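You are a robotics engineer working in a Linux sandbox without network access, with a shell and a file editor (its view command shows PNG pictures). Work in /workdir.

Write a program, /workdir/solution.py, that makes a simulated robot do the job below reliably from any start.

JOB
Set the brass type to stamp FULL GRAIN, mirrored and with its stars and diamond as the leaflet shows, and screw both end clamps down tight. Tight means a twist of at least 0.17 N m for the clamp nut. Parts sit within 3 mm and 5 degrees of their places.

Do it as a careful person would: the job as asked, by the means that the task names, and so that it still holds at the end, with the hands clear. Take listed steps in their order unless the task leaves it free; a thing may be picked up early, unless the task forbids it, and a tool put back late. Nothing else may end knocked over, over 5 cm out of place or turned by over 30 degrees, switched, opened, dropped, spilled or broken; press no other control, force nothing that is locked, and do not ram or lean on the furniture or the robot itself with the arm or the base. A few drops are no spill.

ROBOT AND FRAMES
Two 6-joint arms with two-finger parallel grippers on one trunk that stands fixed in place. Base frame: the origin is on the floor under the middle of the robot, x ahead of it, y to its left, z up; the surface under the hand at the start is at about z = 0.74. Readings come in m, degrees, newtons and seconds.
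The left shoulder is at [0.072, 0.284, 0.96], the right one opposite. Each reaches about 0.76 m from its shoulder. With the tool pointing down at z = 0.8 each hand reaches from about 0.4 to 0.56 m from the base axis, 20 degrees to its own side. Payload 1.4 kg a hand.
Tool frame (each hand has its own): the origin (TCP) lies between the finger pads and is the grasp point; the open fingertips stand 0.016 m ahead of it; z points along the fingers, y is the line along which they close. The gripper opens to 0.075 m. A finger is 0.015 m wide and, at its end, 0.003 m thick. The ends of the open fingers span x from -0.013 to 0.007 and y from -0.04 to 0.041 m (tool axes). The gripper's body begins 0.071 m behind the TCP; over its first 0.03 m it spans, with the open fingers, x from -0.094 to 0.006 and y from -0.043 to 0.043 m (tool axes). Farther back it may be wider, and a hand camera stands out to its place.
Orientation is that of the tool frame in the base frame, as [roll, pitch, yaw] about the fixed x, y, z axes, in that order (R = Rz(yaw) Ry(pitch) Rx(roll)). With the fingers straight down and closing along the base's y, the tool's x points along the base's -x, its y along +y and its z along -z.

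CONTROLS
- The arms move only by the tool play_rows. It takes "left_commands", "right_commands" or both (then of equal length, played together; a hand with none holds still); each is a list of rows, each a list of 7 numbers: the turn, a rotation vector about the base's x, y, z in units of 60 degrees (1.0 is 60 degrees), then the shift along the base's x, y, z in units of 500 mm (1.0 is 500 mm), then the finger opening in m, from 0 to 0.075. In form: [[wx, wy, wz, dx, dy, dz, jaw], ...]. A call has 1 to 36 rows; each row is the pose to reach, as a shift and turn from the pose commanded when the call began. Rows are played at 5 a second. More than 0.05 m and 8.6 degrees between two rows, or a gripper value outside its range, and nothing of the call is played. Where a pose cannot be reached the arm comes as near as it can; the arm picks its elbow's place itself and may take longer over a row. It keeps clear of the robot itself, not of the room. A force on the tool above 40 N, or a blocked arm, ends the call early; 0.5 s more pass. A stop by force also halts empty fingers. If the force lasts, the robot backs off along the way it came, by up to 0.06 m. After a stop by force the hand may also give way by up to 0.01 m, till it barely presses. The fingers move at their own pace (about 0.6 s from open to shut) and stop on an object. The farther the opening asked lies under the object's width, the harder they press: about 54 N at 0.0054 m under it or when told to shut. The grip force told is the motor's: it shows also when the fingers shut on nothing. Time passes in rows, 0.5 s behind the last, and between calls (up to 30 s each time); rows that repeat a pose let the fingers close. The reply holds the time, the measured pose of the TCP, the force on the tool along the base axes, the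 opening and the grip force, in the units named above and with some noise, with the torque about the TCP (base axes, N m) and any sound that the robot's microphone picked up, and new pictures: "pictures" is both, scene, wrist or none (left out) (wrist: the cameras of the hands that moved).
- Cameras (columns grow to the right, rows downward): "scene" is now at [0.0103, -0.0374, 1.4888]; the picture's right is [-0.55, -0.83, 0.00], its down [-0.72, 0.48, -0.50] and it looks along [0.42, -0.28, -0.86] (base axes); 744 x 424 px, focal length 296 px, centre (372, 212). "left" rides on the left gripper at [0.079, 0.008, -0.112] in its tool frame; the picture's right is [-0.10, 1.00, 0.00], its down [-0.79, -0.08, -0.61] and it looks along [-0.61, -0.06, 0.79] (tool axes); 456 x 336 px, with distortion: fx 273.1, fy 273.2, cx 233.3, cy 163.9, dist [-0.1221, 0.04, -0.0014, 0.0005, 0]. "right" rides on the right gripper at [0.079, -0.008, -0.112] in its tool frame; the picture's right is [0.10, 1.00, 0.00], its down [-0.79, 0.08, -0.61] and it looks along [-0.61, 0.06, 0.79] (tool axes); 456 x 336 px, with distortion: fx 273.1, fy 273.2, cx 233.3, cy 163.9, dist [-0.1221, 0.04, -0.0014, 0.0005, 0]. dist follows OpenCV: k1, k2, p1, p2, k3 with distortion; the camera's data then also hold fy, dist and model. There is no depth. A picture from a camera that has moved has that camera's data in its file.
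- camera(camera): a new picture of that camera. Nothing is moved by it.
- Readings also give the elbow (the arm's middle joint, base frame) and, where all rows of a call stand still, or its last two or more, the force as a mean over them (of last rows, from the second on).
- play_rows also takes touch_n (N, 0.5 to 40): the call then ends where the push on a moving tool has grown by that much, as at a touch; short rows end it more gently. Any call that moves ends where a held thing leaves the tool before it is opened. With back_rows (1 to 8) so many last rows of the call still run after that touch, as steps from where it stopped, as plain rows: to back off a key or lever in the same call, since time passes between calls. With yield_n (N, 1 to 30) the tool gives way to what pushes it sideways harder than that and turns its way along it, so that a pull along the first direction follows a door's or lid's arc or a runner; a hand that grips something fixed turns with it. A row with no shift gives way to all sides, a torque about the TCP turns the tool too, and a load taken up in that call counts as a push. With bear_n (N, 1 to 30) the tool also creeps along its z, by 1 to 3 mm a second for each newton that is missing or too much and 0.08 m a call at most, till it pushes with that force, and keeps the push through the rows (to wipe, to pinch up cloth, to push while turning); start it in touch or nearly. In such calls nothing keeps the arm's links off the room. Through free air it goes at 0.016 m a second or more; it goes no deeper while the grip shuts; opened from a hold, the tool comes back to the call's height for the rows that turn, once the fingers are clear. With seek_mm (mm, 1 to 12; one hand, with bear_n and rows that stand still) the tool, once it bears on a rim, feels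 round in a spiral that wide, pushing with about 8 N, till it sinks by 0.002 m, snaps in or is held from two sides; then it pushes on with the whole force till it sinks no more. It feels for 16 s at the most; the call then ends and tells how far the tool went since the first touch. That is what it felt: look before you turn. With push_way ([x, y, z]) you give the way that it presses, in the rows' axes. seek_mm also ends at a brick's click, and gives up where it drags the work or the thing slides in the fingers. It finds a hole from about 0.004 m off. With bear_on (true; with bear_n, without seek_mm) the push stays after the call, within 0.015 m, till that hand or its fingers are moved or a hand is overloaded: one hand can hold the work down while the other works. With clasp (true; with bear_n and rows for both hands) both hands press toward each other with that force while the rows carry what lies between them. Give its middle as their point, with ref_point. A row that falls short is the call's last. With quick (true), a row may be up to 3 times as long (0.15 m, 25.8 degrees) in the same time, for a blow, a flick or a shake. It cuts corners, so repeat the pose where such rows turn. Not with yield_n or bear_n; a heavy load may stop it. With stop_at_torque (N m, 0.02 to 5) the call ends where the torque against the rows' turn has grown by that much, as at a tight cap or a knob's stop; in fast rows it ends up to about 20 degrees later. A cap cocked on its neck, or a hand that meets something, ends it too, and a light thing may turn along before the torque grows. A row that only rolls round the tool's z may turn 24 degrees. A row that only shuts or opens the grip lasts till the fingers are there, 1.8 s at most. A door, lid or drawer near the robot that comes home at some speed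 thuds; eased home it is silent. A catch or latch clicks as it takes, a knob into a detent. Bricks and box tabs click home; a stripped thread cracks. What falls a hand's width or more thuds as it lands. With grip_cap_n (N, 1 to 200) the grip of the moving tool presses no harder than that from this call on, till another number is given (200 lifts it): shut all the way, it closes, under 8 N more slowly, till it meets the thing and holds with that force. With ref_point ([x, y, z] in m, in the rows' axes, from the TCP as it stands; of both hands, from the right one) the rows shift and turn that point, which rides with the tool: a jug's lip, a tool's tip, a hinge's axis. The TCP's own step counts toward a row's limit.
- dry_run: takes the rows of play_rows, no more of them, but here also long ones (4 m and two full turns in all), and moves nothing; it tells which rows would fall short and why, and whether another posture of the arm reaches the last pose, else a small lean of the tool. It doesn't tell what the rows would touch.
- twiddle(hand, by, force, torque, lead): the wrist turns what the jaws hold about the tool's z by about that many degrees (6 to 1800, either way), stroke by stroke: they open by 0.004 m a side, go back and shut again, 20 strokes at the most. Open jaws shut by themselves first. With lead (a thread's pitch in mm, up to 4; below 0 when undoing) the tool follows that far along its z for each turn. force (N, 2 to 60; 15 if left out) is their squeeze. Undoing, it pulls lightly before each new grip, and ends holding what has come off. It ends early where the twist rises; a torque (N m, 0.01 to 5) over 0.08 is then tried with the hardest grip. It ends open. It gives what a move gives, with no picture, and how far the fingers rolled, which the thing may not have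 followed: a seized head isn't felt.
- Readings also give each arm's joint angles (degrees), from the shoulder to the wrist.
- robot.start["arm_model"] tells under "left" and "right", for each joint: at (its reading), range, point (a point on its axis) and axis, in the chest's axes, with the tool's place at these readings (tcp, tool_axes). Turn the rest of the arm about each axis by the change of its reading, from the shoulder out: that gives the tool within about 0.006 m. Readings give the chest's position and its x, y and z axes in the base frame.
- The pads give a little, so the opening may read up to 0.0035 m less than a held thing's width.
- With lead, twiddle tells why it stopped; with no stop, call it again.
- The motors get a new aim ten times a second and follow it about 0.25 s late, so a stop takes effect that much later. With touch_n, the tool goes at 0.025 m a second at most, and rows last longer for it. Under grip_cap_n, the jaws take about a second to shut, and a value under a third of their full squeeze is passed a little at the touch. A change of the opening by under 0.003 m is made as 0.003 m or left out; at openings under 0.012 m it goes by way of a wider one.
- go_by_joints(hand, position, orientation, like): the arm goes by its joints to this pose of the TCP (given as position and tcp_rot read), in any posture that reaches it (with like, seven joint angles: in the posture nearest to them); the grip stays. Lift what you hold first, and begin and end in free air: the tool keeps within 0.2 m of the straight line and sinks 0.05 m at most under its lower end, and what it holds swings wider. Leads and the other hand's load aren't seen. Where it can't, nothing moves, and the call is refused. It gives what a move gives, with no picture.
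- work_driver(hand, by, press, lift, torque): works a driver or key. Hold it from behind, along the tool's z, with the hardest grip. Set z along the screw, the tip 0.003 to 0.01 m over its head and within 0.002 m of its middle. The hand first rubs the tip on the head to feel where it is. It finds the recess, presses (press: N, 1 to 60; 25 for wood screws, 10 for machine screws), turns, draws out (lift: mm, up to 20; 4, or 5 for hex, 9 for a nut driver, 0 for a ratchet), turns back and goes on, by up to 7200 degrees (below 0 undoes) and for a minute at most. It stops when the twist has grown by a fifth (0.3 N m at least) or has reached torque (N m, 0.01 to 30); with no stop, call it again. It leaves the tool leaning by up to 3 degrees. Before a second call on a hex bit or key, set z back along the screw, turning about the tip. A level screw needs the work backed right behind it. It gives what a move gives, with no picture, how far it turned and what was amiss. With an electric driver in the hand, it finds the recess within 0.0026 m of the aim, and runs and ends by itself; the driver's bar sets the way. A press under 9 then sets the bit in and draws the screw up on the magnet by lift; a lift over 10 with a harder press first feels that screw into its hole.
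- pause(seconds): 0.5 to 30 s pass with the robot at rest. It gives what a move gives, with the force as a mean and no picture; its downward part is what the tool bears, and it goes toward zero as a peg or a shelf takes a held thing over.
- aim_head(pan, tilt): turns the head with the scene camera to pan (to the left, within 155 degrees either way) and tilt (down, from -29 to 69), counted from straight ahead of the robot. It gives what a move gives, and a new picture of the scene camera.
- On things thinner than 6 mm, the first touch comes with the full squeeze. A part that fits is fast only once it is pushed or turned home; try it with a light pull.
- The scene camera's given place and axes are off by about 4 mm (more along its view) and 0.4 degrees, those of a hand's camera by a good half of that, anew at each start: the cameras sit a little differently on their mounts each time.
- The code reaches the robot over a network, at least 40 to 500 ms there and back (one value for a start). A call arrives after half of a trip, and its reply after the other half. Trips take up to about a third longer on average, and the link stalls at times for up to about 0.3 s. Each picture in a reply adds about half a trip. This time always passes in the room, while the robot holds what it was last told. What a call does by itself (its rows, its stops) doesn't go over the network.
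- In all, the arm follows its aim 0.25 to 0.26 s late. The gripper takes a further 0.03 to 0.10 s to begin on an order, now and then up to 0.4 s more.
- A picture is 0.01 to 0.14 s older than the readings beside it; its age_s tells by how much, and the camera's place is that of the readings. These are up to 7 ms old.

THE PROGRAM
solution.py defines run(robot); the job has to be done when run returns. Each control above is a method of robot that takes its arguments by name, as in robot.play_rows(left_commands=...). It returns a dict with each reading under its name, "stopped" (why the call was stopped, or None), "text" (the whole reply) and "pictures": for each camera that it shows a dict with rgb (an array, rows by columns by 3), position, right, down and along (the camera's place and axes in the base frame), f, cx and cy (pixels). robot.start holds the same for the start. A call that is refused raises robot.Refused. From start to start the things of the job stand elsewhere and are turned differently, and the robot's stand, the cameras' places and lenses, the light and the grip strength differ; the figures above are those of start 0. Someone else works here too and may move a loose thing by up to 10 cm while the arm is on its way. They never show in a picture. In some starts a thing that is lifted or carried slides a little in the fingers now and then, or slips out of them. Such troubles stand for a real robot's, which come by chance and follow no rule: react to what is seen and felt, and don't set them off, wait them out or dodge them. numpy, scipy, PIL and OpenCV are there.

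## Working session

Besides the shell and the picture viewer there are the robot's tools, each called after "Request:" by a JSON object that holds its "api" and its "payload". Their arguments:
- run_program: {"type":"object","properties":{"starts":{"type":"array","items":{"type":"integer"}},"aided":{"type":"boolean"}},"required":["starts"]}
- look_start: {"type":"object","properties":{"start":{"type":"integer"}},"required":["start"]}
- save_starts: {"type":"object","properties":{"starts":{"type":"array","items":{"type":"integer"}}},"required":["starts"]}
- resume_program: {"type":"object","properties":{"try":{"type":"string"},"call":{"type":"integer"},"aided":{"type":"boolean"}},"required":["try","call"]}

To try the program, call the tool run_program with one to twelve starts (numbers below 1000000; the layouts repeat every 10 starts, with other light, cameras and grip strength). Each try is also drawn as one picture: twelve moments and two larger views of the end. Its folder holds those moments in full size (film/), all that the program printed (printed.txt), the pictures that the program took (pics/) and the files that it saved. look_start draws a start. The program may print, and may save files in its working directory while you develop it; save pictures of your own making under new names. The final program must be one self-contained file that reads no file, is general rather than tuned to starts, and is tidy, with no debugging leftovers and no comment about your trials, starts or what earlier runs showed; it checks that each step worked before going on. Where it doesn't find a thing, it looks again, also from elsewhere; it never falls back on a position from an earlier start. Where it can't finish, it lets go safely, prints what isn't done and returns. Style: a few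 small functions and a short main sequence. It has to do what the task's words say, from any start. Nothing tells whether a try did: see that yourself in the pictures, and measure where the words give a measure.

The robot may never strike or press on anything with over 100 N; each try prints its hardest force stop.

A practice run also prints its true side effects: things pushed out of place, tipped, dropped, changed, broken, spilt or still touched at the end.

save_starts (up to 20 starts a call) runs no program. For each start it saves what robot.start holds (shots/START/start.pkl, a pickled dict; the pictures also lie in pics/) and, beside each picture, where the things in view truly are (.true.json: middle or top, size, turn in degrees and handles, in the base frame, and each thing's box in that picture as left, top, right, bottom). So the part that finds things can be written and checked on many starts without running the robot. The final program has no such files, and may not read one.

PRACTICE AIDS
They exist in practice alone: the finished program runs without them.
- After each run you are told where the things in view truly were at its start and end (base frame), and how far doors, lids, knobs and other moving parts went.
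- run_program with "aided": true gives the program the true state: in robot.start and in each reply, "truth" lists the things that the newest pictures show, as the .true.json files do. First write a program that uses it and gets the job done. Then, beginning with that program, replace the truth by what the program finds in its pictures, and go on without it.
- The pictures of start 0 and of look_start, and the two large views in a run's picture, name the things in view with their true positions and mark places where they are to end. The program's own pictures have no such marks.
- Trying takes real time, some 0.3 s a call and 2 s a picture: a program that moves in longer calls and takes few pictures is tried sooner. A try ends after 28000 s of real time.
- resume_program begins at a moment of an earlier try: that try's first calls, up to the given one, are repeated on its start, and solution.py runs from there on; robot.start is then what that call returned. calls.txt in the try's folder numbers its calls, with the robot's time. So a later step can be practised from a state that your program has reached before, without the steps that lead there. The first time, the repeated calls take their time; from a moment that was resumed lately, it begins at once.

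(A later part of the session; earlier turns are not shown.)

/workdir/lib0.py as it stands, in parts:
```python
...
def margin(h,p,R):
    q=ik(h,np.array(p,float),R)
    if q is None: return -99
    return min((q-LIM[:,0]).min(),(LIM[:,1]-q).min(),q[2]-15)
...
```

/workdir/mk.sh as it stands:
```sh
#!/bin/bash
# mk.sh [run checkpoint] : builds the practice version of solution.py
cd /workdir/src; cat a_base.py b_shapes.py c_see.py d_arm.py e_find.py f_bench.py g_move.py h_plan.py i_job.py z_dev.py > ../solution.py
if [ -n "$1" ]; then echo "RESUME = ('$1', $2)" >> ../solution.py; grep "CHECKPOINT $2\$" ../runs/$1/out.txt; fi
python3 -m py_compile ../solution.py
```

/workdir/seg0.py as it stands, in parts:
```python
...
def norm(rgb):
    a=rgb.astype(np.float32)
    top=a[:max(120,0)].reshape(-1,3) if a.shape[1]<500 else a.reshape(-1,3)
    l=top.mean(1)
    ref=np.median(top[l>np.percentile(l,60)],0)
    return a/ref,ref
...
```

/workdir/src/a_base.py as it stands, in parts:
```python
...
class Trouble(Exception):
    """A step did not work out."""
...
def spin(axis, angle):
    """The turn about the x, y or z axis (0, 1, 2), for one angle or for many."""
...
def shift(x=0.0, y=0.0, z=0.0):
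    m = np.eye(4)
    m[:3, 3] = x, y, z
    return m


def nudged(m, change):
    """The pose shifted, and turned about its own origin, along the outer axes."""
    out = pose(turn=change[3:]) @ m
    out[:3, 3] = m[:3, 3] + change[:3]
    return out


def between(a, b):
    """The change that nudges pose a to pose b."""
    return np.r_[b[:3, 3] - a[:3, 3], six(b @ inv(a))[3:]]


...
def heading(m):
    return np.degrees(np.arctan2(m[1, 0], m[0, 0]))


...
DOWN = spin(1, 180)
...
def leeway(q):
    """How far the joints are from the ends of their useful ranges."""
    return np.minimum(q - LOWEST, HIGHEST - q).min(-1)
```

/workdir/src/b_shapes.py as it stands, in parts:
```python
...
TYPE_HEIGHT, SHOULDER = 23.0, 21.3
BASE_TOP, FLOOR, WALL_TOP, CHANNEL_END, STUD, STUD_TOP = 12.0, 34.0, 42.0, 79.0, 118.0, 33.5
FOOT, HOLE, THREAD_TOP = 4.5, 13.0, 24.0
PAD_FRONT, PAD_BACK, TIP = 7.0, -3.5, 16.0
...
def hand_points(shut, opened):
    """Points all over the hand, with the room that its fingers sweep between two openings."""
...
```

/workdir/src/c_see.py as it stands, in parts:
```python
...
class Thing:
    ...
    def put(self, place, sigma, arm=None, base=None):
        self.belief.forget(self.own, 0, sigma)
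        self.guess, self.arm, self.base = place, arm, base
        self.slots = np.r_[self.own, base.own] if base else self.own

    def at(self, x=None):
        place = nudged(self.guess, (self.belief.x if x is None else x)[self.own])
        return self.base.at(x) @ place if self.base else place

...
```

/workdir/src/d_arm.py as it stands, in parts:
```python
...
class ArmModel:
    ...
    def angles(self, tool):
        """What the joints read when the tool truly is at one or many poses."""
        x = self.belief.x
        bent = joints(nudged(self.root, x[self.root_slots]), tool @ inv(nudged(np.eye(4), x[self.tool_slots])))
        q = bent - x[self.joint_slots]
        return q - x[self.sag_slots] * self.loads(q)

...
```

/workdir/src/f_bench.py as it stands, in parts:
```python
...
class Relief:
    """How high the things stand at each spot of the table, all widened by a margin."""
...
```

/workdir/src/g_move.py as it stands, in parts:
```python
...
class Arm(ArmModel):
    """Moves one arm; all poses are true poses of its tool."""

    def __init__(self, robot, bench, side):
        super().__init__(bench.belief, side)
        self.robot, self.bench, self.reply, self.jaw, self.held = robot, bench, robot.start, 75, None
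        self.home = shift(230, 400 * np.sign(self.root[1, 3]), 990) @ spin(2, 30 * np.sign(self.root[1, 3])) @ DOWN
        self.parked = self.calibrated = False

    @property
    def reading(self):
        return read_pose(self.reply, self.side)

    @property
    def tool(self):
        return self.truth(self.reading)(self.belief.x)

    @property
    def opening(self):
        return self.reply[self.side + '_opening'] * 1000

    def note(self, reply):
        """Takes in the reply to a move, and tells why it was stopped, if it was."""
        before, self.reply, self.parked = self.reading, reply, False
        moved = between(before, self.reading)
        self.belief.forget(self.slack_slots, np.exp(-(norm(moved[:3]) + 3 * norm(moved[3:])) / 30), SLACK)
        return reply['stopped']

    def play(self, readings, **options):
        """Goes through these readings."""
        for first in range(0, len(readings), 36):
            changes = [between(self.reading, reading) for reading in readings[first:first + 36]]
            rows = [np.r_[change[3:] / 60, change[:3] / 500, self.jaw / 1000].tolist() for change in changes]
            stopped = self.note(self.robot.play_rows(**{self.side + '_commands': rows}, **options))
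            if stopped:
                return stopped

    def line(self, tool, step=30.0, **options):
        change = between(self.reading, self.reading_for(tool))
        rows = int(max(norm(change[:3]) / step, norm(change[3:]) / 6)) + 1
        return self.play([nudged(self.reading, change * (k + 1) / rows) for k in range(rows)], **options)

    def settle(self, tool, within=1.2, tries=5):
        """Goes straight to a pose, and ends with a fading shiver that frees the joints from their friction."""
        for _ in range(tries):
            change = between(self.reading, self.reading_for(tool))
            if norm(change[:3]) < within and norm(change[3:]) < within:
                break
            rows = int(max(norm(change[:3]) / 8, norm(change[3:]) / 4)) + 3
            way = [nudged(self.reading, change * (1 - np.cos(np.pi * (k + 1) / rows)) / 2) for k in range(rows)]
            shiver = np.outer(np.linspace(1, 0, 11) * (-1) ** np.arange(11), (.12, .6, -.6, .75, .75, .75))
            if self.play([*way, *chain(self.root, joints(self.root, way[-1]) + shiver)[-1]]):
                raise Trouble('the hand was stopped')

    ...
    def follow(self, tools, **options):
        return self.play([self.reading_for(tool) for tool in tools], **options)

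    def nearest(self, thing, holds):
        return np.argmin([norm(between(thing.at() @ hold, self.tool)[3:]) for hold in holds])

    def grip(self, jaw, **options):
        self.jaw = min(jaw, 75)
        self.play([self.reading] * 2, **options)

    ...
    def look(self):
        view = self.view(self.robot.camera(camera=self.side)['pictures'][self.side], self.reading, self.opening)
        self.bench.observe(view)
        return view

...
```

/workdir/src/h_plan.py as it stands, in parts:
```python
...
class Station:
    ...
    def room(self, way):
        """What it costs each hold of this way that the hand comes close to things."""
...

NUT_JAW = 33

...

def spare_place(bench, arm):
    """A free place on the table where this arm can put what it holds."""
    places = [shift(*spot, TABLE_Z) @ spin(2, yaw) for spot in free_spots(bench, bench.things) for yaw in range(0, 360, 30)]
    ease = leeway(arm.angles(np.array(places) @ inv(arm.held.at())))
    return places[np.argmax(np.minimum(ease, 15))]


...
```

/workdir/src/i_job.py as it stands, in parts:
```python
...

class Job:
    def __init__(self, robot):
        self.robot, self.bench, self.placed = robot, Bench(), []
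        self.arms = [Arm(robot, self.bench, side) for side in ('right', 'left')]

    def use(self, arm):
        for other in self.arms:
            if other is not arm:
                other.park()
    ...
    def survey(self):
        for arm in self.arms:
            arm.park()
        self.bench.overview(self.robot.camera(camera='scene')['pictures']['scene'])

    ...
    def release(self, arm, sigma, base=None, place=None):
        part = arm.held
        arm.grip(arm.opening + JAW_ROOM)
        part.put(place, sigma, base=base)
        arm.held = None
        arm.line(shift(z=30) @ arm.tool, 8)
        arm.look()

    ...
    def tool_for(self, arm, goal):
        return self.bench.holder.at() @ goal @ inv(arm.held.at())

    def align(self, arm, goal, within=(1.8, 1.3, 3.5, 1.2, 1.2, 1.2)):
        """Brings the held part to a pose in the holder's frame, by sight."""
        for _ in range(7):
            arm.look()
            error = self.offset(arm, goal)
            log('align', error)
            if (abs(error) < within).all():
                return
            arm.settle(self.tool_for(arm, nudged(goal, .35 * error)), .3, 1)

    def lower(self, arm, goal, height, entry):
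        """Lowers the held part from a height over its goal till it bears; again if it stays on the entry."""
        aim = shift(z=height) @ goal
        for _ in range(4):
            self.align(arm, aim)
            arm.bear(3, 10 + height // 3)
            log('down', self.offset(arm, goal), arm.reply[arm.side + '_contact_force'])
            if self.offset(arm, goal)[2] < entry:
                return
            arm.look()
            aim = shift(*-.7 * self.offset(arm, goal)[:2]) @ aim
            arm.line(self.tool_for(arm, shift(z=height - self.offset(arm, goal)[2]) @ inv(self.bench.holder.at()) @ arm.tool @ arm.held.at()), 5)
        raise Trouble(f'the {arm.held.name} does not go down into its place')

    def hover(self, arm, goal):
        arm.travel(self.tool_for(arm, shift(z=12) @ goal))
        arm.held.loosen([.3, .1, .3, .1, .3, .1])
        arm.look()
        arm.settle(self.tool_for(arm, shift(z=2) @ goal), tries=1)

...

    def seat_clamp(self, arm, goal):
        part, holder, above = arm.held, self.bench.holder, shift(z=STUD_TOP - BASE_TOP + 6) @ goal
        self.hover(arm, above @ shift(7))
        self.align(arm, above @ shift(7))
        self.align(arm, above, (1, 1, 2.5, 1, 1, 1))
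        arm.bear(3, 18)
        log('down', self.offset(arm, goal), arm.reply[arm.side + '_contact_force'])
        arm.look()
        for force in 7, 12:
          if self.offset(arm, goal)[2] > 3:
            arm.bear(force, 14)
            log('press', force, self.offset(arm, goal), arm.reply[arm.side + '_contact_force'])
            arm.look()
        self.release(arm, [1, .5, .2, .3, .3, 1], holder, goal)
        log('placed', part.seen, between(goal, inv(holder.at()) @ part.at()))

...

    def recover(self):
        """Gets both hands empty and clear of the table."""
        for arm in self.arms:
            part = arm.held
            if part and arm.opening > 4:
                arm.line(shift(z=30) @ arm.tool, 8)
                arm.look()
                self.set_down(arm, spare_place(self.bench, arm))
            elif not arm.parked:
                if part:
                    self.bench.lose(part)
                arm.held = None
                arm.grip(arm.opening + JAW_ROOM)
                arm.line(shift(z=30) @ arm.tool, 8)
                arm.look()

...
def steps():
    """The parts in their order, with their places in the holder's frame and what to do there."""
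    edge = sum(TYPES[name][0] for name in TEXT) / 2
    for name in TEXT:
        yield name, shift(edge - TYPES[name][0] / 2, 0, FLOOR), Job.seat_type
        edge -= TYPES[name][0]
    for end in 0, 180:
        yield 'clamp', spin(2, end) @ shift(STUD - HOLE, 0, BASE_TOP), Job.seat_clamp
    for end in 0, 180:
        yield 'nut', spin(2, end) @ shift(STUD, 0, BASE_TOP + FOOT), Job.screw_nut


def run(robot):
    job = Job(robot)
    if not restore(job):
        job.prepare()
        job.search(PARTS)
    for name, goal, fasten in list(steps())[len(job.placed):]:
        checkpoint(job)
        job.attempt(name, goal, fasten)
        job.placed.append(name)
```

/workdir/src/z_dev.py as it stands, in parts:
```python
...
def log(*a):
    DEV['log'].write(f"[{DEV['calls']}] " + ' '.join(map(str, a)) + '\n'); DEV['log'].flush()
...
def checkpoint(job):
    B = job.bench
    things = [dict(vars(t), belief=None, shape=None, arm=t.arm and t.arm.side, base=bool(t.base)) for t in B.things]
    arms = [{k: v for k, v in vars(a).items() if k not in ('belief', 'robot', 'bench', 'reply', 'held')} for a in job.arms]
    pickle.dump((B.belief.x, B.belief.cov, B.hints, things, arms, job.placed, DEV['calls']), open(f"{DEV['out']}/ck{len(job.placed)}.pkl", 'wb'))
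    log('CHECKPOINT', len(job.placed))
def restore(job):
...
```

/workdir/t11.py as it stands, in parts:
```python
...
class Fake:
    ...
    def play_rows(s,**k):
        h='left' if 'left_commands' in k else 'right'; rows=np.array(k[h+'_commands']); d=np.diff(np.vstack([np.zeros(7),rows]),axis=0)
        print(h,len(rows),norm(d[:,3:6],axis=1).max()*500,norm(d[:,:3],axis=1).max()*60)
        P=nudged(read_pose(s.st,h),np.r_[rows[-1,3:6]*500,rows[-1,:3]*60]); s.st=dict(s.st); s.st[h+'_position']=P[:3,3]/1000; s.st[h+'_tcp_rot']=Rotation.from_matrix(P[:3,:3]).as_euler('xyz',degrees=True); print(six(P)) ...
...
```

View /workdir/v/a.png

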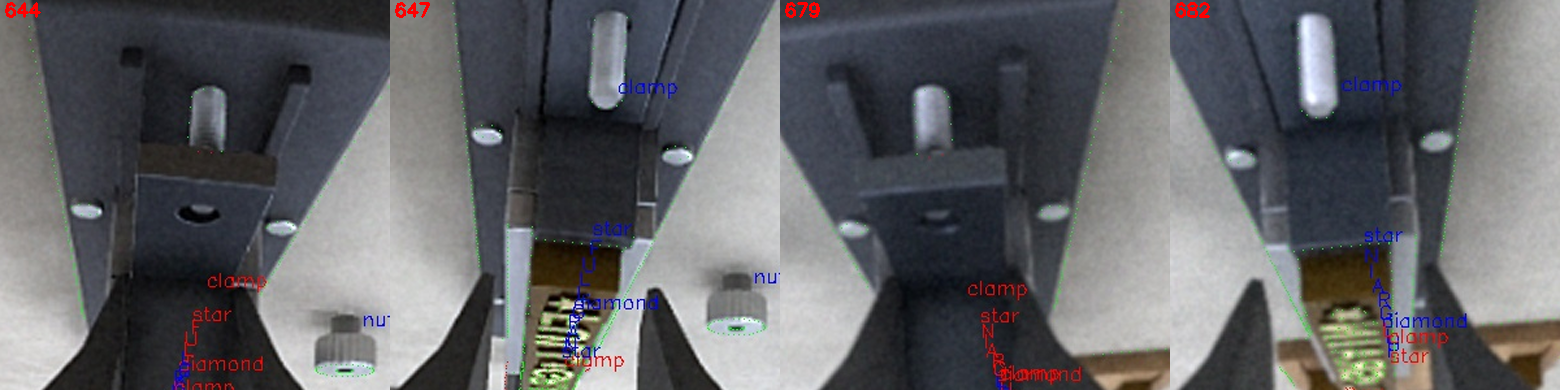

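```bash
cd /workdir && python3 - <<'E'
p='src/b_shapes.py'; s=open(p).read()
s=s.replace("FOOT, HOLE, THREAD_TOP = 4.5, 13.0, 24.0","FOOT, HOLE, THREAD_TOP, SLIDE = 6.0, 13.0, 24.0, 11.0")
s=s.replace("12.0, 34.0, 42.0, 79.0, 118.0, 33.5","12.0, 34.0, 42.0, 79.3, 118.0, 33.5")
open(p,'w').write(s)
p='src/i_job.py'; s=open(p).read()
a=s.index("    def seat_clamp(self"); b=s.index("    def recover(self")
s=s[:a]+'''    def onto_stud(self, arm, goal, height, entry):
        """Lowers the held part over a stud, and feels for it if need be."""
        try:
            self.lower(arm, goal, height, entry, (1, 1, 2.5, 1, 1, 1), 2)
        except Trouble:
            raise

    def seat_clamp(self, arm, goal):
        """Pushes the row together with the clamp, lowers that over its stud and lets it slide home."""
        part, holder, height = arm.held, self.bench.holder, STUD_TOP - BASE_TOP - SLIDE + 6
        self.hover(arm, shift(z=height) @ goal @ shift(7))
        self.align(arm, shift(z=height) @ goal @ shift(7))
        self.lower(arm, goal, height, height - 9, SNUG)
        self.release(arm, [.3, .3, 1, 3, 1, 1], holder, shift(z=-SLIDE) @ goal)
        log('placed', part.seen, between(shift(z=-SLIDE) @ goal, inv(holder.at()) @ part.at()))

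    def screw_nut(self, arm, goal):
        nut, holder, start = arm.held, self.bench.holder, shift(z=THREAD_TOP - BASE_TOP - FOOT) @ goal
        self.hover(arm, shift(z=15) @ start)
        self.lower(arm, start, 15, 5, SNUG)
        nut.put(start, [.2, .2, .5, .1, .1, 0], base=holder)
        arm.held = None
        arm.grip(NUT_JAW)
        sweep = longest_sweep(self.bench, arm, nut)
        log('sweep', len(sweep))
        while (inv(holder.at()) @ nut.at())[2, 3] > goal[2, 3] - 3:
            tight = self.stroke(arm, nut, sweep)
            arm.grip(NUT_JAW, grip_cap_n=200)
            if tight:
                log('TIGHT at', (inv(holder.at()) @ nut.at())[2, 3])
                arm.line(shift(z=30) @ arm.tool, 8)
                arm.look()
                return
        raise Trouble('the nut does not get tight')

    def stroke(self, arm, nut, sweep):
        """Rolls the open hand back, takes the nut and turns it. Tells whether it is tight."""
        arm.follow(nut.at() @ sweep[arm.nearest(nut.at() @ sweep)::-2])
        arm.look()
        arm.settle(nut.at() @ sweep[0], 1.5, 3)
        e0 = between(nut.at() @ sweep[0], arm.tool)
        arm.grip(0, grip_cap_n=20)
        if abs(arm.opening - 24) > 2:
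            raise Trouble('the fingers missed the nut')
        stopped = arm.follow(nut.at() @ sweep, stop_at_torque=.2)
        done = arm.nearest(nut.at() @ sweep)
        log('stroke', e0[:3], between(nut.at() @ sweep[done], arm.tool), 'z', round((inv(self.bench.holder.at()) @ nut.at())[2, 3], 1), done, arm.twist, bool(stopped))
        nut.guess = shift(z=-done * SWEEP_STEP / 360) @ nut.guess
        if stopped:
            arm.grip(0, grip_cap_n=200)
            twists = [0]
            for _ in range(min(3 * (len(sweep) - done), 15)):
                arm.play([arm.reading @ spin(2, SWEEP_STEP / 3)] * 4)
                twists.append(arm.twist)
                if min(twists[-2:]) > TIGHT or len(twists) > 4 and max(twists) < .1:
                    break
            log('twists', twists)
            return min(twists[-2:]) > TIGHT

'''+s[b:]
a=s.index("    def onto_stud(self"); b=s.index("    def seat_clamp(self")
s=s[:a]+s[b:]
s=s.replace("def align(self, arm, goal, within=(1.8, 1.3, 3.5, 1.2, 1.2, 1.2)):","def align(self, arm, goal, within=LOOSE):")
s=s.replace("self.tool_for(arm, nudged(goal, .35 * error)), .3, 1)","self.tool_for(arm, goal), .3, 1)")
s=s.replace("def lower(self, arm, goal, height, entry):","def lower(self, arm, goal, height, entry, within=LOOSE):").replace("self.align(arm, aim)","self.align(arm, aim, within)").replace("10 + height // 3","10 + int(height / 3)")
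s=s.replace("class Job:","""LOOSE, SNUG = (1.8, 1.3, 3.5, 1.2, 1.2, 1.2), (1, 1, 2.5, 1, 1, 1)  # How well to aim before lowering a part.
TIGHT = .28  # In N m: the twist asked for, the wrist's own friction and a margin.


class Job:""")
s=s.replace("shift(STUD - HOLE, 0, BASE_TOP), Job","shift(STUD - HOLE, 0, BASE_TOP + SLIDE), Job")
s=s.replace("""        job.placed.append(name)
""","""        job.placed.append(name)
    job.survey()
    log('FINISHED')
""")
open(p,'w').write(s)

p='src/h_plan.py'; s=open(p).read()
a=s.index("NUT_JAW = 33"); b=s.index("def spare_place(")
s=s[:a]+'''NUT_JAW, SWEEP_STEP = 33, 8


def longest_sweep(bench, arm, nut):
    """The holds along the longest clockwise turn that the hand can make round a nut from where it is."""
    sweep = shift(z=28) @ spin(2, heading(inv(nut.at()) @ arm.tool) + 180 - SWEEP_STEP * np.arange(-30, 31)) @ DOWN
    tools = nut.at() @ shift(z=BASE_TOP + FOOT - THREAD_TOP) @ sweep
    relief = Relief([thing for thing in bench.things if thing is not nut], 1)
    good = (leeway(arm.angles(tools)) > 3) & (relief.room(tools, hand_points(24, NUT_JAW)) > 0)
    good[28:33] = True
    return sweep[31 - np.argmin(np.r_[good[30::-1], 0]):30 + np.argmin(np.r_[good[30:], 0])]


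'''+s[b:]
open(p,'w').write(s)

p='src/g_move.py'; s=open(p).read()
a=s.index("    def play(self"); b=s.index("    def line(self")
s=s[:a]+'''    def play(self, readings, **options):
        """Goes through these readings, with more of them where they lie too far apart for a row."""
        way = []
        for last, this in zip([self.reading, *readings], readings):
            change = between(last, this)
            rows = int(max(norm(change[:3]) / 48, norm(change[3:]) / 8.4)) + 1
            way += [nudged(last, change * (k + 1) / rows) for k in range(rows)]
        while way:
            changes = [between(self.reading, reading) for reading in way[:36]]
            rows = [np.r_[change[3:] / 60, change[:3] / 500, self.jaw / 1000].tolist() for change in changes]
            stopped = self.note(self.robot.play_rows(**{self.side + '_commands': rows}, **options))
            return stopped or way[36:] and self.play(way[36:], **options)

'''+s[b:]
s=s.replace('''        while way:
            changes = [between(self.reading, reading) for reading in way[:36]]
            rows = [np.r_[change[3:] / 60, change[:3] / 500, self.jaw / 1000].tolist() for change in changes]
            stopped = self.note(self.robot.play_rows(**{self.side + '_commands': rows}, **options))
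            return stopped or way[36:] and self.play(way[36:], **options)
''','''        changes = [between(self.reading, reading) for reading in way[:36]]
        rows = [np.r_[change[3:] / 60, change[:3] / 500, self.jaw / 1000].tolist() for change in changes]
        stopped = self.note(self.robot.play_rows(**{self.side + '_commands': rows}, **options))
        return self.play(way[36:], **options) if way[36:] and not stopped else stopped
''')
s=s.replace('''    def nearest(self, thing, holds):
        return np.argmin([norm(between(thing.at() @ hold, self.tool)[3:]) for hold in holds])
''','''    def nearest(self, tools):
        return np.argmax((tools[:, :3, :3] * self.tool[:3, :3]).sum((1, 2)))
''')
s=s.replace('''    def note(self''','''    @property
    def twist(self):
        return self.reply[self.side + '_ft_torque'][2]

    def note(self''')
s=s.replace('''            rows = int(max(norm(change[:3]) / 8, norm(change[3:]) / 4)) + 3
''','''            change *= max(.65, 1 - 1.3 / (norm(change) + .1))  # The joints tend to overshoot.
            rows = int(max(norm(change[:3]) / 8, norm(change[3:]) / 4)) + 3
''')
open(p,'w').write(s)
E
./mk.sh
```

```text
(no output)
```

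Request:
{"api": "run_program", "payload": {"starts": [0,1,2], "aided": true}}

```text
start 0: the program ran to its end; ended at 2977 s after 1666 calls; force stops 0; side effects: none; picture: runs/031_start0/film.png
truly, at the start (base frame, m): star type middle [0.466, -0.489, 0.752], turned 50.0 degrees; letter f type middle [0.455, -0.358, 0.752], turned -21.0 degrees; letter u type middle [0.447, -0.411, 0.752], turned 26.0 degrees; letter l type middle [0.528, -0.453, 0.752], turned 178.0 degrees; diamond type middle [0.567, -0.426, 0.752], turned 19.0 degrees; letter g type middle [0.512, -0.384, 0.752], turned 122.0 degrees; letter a type middle [0.45, -0.192, 0.752], turned -11.0 degrees; letter i type middle [0.541, -0.32, 0.752], turned 4.0 degrees; letter n type middle [0.305, -0.292, 0.752], turned 91.0 degrees; star type middle [0.391, -0.585, 0.752], turned 142.0 degrees; end clamp middle [0.519, -0.038, 0.757], turned 89.0 degrees; end clamp middle [0.606, -0.112, 0.757], turned 107.0 degrees; clamp nut middle [0.602, -0.238, 0.751], turned 23.0 degrees; clamp nut middle [0.563, -0.283, 0.751], turned 113.0 degrees; letter o type middle [0.25, -0.44, 0.761], turned -135.0 degrees; letter e type middle [0.338, -0.528, 0.761], turned -135.0 degrees
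truly, at the end (base frame, m): star type middle [0.343, -0.282, 0.746], turned -144.0 degrees; letter f type middle [0.455, -0.358, 0.752], turned -21.0 degrees; letter u type middle [0.447, -0.411, 0.752], turned 26.0 degrees; letter l type middle [0.528, -0.453, 0.752], turned 178.0 degrees; letter l type middle [0.186, -0.658, 0.752], turned 84.0 degrees; diamond type middle [0.567, -0.426, 0.752], turned 19.0 degrees; letter g type middle [0.512, -0.384, 0.752], turned 122.0 degrees; letter r type middle [0.284, -0.656, 0.752], turned 58.0 degrees; letter a type middle [0.45, -0.192, 0.752], turned -11.0 degrees; letter i type middle [0.541, -0.32, 0.752], turned 4.0 degrees; letter n type middle [0.305, -0.292, 0.752], turned 91.0 degrees; star type middle [0.362, -0.664, 0.752], turned 146.0 degrees; end clamp middle [0.519, -0.038, 0.757], turned 89.0 degrees; end clamp middle [0.606, -0.112, 0.757], turned 107.0 degrees; clamp nut middle [0.602, -0.238, 0.751], turned 23.0 degrees; clamp nut middle [0.563, -0.283, 0.751], turned 113.0 degrees
e {name} could not be put in its place')
<run_path>.Trouble: the star could not be put in its place

start 1: the program ran to its end; ended at 829 s after 454 calls; force stops 0; side effects: none; picture: runs/031_start1/film.png
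truly, at the start (base frame, m): star type middle [0.559, 0.121, 0.752], turned 118.0 degrees; letter f type middle [0.428, -0.053, 0.752], turned 165.0 degrees; letter u type middle [0.369, -0.027, 0.752], turned -67.0 degrees; letter l type middle [0.479, -0.405, 0.752], turned 83.0 degrees; letter l type middle [0.624, -0.21, 0.752], turned 116.0 degrees; diamond type middle [0.603, -0.175, 0.752], turned 95.0 degrees; letter g type middle [0.409, -0.403, 0.752], turned -113.0 degrees; letter r type middle [0.388, 0.117, 0.752], turned 91.0 degrees; letter a type middle [0.37, 0.048, 0.752], turned -52.0 degrees; letter i type middle [0.281, -0.154, 0.752], turned 62.0 degrees; letter n type middle [0.571, 0.009, 0.752], turned 63.0 degrees; star type middle [0.551, -0.079, 0.752], turned 126.0 degrees; end clamp middle [0.36, 0.261, 0.757], turned -14.0 degrees; end clamp middle [0.625, -0.045, 0.757], turned -169.0 degrees; clamp nut middle [0.448, 0.222, 0.751], turned -60.0 degrees; clamp nut middle [0.626, -0.124, 0.751], turned -42.0 degrees
truly, at the end (base frame, m): star type middle [0.559, 0.121, 0.752], turned 118.0 degrees; letter f type middle [0.336, -0.003, 0.746], turned -19.0 degrees; letter u type middle [0.369, -0.027, 0.752], turned -67.0 degrees; letter l type middle [0.479, -0.405, 0.752], turned 83.0 degrees; letter g type middle [0.409, -0.403, 0.752], turned -113.0 degrees; letter r type middle [0.388, 0.117, 0.752], turned 91.0 degrees; letter a type middle [0.37, 0.048, 0.752], turned -52.0 degrees; letter i type middle [0.281, -0.154, 0.752], turned 62.0 degrees; letter n type middle [0.571, 0.009, 0.752], turned 63.0 degrees; end clamp middle [0.36, 0.261, 0.757], turned -14.0 degrees; end clamp middle [0.625, -0.045, 0.757], turned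 -169.0 degrees; clamp nut middle [0.448, 0.222, 0.751], turned -60.0 degrees; letter o type middle [0.438, -0.184, 0.761], turned -90.0 degrees; type board middle [0.5, -0.215, 0.746], turned -90.0 degrees; painted tab middle [0.432, 0.438, 0.757], turned -85.0 degrees; painted tab middle [0.432, 0.476, 0.757], turned -81.0 degrees
'the {name} could not be put in its place')
<run_path>.Trouble: the F could not be put in its place

start 2: the program ran to its end; ended at 1069 s after 559 calls; force stops 0; side effects: none; picture: runs/031_start2/film.png
truly, at the start (base frame, m): star type middle [0.617, 0.07, 0.752], turned -69.0 degrees; letter f type middle [0.567, 0.049, 0.752], turned -22.0 degrees; letter u type middle [0.634, -0.067, 0.752], turned 11.0 degrees; letter l type middle [0.534, -0.048, 0.752], turned 121.0 degrees; letter l type middle [0.639, -0.223, 0.752], turned 54.0 degrees; diamond type middle [0.395, -0.156, 0.752], turned -178.0 degrees; letter g type middle [0.561, -0.107, 0.752], turned -55.0 degrees; letter r type middle [0.385, -0.069, 0.752], turned 10.0 degrees; letter a type middle [0.615, -0.304, 0.752], turned -70.0 degrees; letter i type middle [0.366, -0.326, 0.752], turned 149.0 degrees; letter n type middle [0.253, -0.238, 0.752], turned 97.0 degrees; star type middle [0.364, -0.234, 0.752], turned -142.0 degrees; end clamp middle [0.461, 0.164, 0.757], turned -34.0 degrees; end clamp middle [0.538, 0.127, 0.757], turned -68.0 degrees; clamp nut middle [0.394, 0.274, 0.751], turned -112.0 degrees; clamp nut middle [0.33, 0.05, 0.751], turned -140.0 degrees
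truly, at the end (base frame, m): star type middle [0.617, 0.07, 0.752], turned -69.0 degrees; letter f type middle [0.47, -0.078, 0.786], turned -90.0 degrees; letter u type middle [0.37, -0.019, 0.752], turned 120.0 degrees; letter l type middle [0.534, -0.048, 0.752], turned 121.0 degrees; diamond type middle [0.395, -0.156, 0.752], turned -178.0 degrees; letter r type middle [0.385, -0.069, 0.752], turned 10.0 degrees; letter i type middle [0.366, -0.326, 0.752], turned 149.0 degrees; letter n type middle [0.253, -0.238, 0.752], turned 97.0 degrees; star type middle [0.47, -0.091, 0.786], turned -90.0 degrees; end clamp middle [0.461, 0.164, 0.757], turned -34.0 degrees; end clamp middle [0.538, 0.127, 0.757], turned -68.0 degrees; clamp nut middle [0.394, 0.274, 0.751], turned -112.0 degrees; clamp nut middle [0.33, 0.05, 0.751], turned -140.0 degrees; letter o type middle [0.438, -0.234, 0.761], turned -90.0 degrees; type board middle [0.5, -0.265, 0.746], turned -90.0 degrees; painted tab middle [0.432, 0.388, 0.757], turned -85.0 degrees
'the {name} could not be put in its place')
<run_path>.Trouble: the U could not be put in its place
```

```bash
cd /workdir; for r in runs/03[1-3]*; do echo $r; grep 'TROUBLE\|STOPPED\|CHECKPOINT\|TIGHT\|FINISH\|Error\|twists' $r/out.txt | grep -v 'torque grew' | cut -c1-120 | tr '\n' ';' | sed 's/CHECKPOINT /C/g'; echo; done
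```

```text
runs/031_start0
[47] C0;[51] TROUBLE the star is not where it was;[88] TROUBLE the star does not go down into its place;[112]   STOPPED play_rows stopped in row 8 (right hand): the held thing left the tool; the commanded pose is now the mea;[112] TROUBLE the hand was stopped on its way;[408] TROUBLE not all parts are to be found;[703] TROUBLE not all parts are to be found;[969] TROUBLE not all parts are to be found;[1305] TROUBLE not all parts are to be found;[1663] TROUBLE not all parts are to be found;
runs/031_start1
[43] C0;[72] C1;[139] TROUBLE the F does not go down into its place;[186] TROUBLE the F does not go down into its place;[233] TROUBLE the F does not go down into its place;[280] TROUBLE the F does not go down into its place;[328] TROUBLE the F does not go down into its place;[375] TROUBLE the F does not go down into its place;[429] TROUBLE the F does not go down into its place;[451]   STOPPED play_rows stopped in row 1 (right hand): the held thing left the tool; the commanded pose is now the mea;[451] TROUBLE the hand was stopped on its way;
runs/031_start2
[45] C0;[70] C1;[114] C2;[206] TROUBLE the U does not go down into its place;[255] TROUBLE the U does not go down into its place;[304] TROUBLE the U does not go down into its place;[356] TROUBLE the U does not go down into its place;[404] TROUBLE the U does not go down into its place;[453] TROUBLE the U does not go down into its place;[499] TROUBLE the U does not go down into its place;[549] TROUBLE the U does not go down into its place;
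```

```bash
cd /workdir; for s in 0:52:92 1:100:140 2:172:207; do IFS=: read n a b <<< $s; awk -v a=$a -v b=$b '{n=substr($1,2)+0} n>=a && n<=b' runs/031_start$n/out.txt | grep -v 'look [a-z]* [0-9.]*s *\(holder\)\? *$' | sed 's/ holder / /' | cut -c1-150 | head -24; echo; done
```

```text
[54] PLAN star right merit 1.03 width 20 tilt 0 [-1.    0.   28.15] final
[62] grip error [-0.58 -0.37  0.99  0.11 -0.1  -0.3 ] opening 18.9 20 0
[64] look right 0.3s star*(15.0,2.6,1.1,y0,t0/0)
[64] in hand True [ 0.21 -0.08 -0.23  0.2   0.24  0.01]
[67] look right 0.4s star*(13.2,2.2,0.4,y-0,t0/0)
[69] look right 0.4s star*(13.5,1.5,0.4,y0,t0/1)
[69] align [0.14 0.16 3.94 0.2  0.35 0.05]
[71] look right 0.3s star*(13.1,1.6,-0.4,y0,t0/0)
[71] align [-1.1   1.2   1.12  0.17  0.19 -0.03]
[72] down [-0.64  0.93  7.7  -0.08  0.1  -0.05] [0.2, -0.3, 0.7]
[73] look right 0.5s star*?(13.8,1.7,0.2,y0,t0/0)
[75] look right 0.5s star*(13.0,1.6,-0.3,y0,t0/0)
[75] align [-0.84  0.98 -3.81  0.02  0.11 -0.08]
[77] look right 0.4s star*(12.8,1.9,-0.1,y-1,t0/1)
[77] align [-0.99  0.64  0.32  0.07  0.21  0.09]
[78] down [-0.28 -0.03  7.04  0.02  0.32  0.12] [0.2, 0.8, 1.3]
[79] look right 0.4s star*?(12.9,1.9,-0.3,y0,t0/0)
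[81] look right 0.4s star*(12.8,1.7,-0.3,y0,t0/1)
[81] align [-1.04  0.87 -2.91  0.08  0.26  0.02]
[82] down [-0.16 -0.39  5.12  0.06  0.37  0.11] [0.0, -0.6, 1.4]
[83] look right 0.5s star*?(13.6,1.8,0.0,y0,t0/0)
[85] look right 0.4s star*(13.6,1.6,0.3,y0,t0/1)
[85] align [-0.94  0.79 -3.29  0.13  0.31 -0.03]
[86] down [-0.59  0.39  4.91  0.1   0.43 -0.03] [-0.2, 0.6, 0.5]

[103] grip error [ 0.78  0.4   0.67 -0.13  0.11 -0.19] opening 19.0 20 0
[105] look right 0.3s F*(-0.6,-1.4,-0.2,y-0,t0/0)
[105] in hand True [ 0.02 -0.08  0.01 -0.14  0.02 -0.05]
[108] look right 0.4s F*(0.3,-1.6,0.0,y-0,t0/0)
[110] look right 0.4s F*(0.1,-1.1,-0.8,y0,t0/0)
[110] align [ 1.96  0.61  2.7  -0.16  0.08  0.37]
[112] look right 0.4s F*(-0.2,-1.9,-1.1,y-0,t1/1)
[112] align [ 1.8   0.21 -0.6  -0.55 -0.21  0.07]
[114] look right 0.4s F*(0.0,-1.8,-0.7,y-0,t0/0)
[114] align [-0.41  0.53 -0.2   0.07  0.1   0.21]
[115] down [-0.63 -0.4   4.97 -0.11 -0.04  0.24] [-2.1, -1.7, 0.9]
[116] look right 0.4s F*(0.6,-0.8,-0.5,y-0,t0/0)
[118] look right 0.4s F*(0.7,-1.7,-0.5,y-0,t0/0)
[118] align [-0.63  0.3  -4.98 -0.09 -0.06  0.26]
[120] look right 0.4s F*(-0.0,-1.5,-1.1,y-0,t0/0)
[120] align [ 0.1  -1.51  0.38 -0.26 -0.05  0.02]
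[122] look right 0.3s F*(0.0,-1.5,-1.5,y-0,t0/0)
[122] align [-0.89  0.62  0.02  0.08  0.09 -0.01]
[123] down [-0.75  0.06  6.14  0.2   0.05 -0.02] [-0.2, 0.2, 0.9]
[124] look right 0.4s F*(0.8,-1.4,-1.0,y-0,t0/0)
[126] look right 0.4s F*(0.3,-1.0,-1.0,y-0,t0/0)
[126] align [-0.84  0.19 -5.53 -0.09 -0.08  0.03]
[128] look right 0.4s F*(0.3,-1.1,-1.0,y-0,t0/0)
[128] align [-0.78  0.26  1.4   0.14  0.13  0.02]

[174] grip error [ 0.06 -0.22  0.06  0.03 -0.04  0.24] opening 19.0 20 0
[176] look right 0.3s U*(5.8,2.7,0.0,y1,t1/1)
[176] in hand True [ 0.1  -0.17  0.11  0.28  0.06 -0.08]
[179] look right 0.4s U*(5.9,1.6,0.3,y1,t0/0)
[181] look right 0.4s U*(5.6,1.5,-0.3,y0,t0/0)
[181] align [ 0.36  1.61  2.16 -0.19  0.04  0.32]
[183] look right 0.5s U*(6.2,2.3,-0.2,y0,t0/0)
[183] align [ 0.53  0.33  1.18 -0.03 -0.03  0.21]
[184] down [ 0.28 -0.56  4.52 -0.09 -0.05  0.3 ] [1.2, 0.6, -0.4]
[185] look right 0.5s U*(5.5,1.8,-0.1,y0,t0/0)
[187] look right 0.4s U*(5.7,2.0,-0.6,y0,t1/1)
[187] align [ 2.68 -1.64 -5.21 -0.48 -0.29  0.23]
[189] look right 0.4s U*(6.0,2.0,-0.4,y-0,t0/0)
[189] align [-0.42 -0.19  2.98  0.19  0.19 -0.06]
[190] down [-1.22  0.59  8.78  0.21  0.26 -0.  ] [-0.9, -0.2, 0.1]
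[191] look right 0.5s U*(6.4,1.3,-0.3,y-0,t0/0)
[193] look right 0.4s U*(6.1,1.3,0.0,y-0,t0/0)
[193] align [-0.69 -0.69 -5.64  0.03  0.08 -0.02]
[195] look right 0.5s U*(6.1,1.1,-0.7,y0,t0/0)
[195] align [-1.58  0.28  0.62  0.17  0.33  0.06]
[196] down [-1.05 -0.2   6.46  0.29  0.32  0.05] [-0.7, 0.3, 0.0]
[197] look right 0.5s U*(6.1,1.1,-0.5,y0,t1/0)
[199] look right 0.5s U*(6.2,1.2,0.5,y0,t0/0)
[199] align [-1.5  -0.47 -5.2   0.15  0.31  0.13]
```

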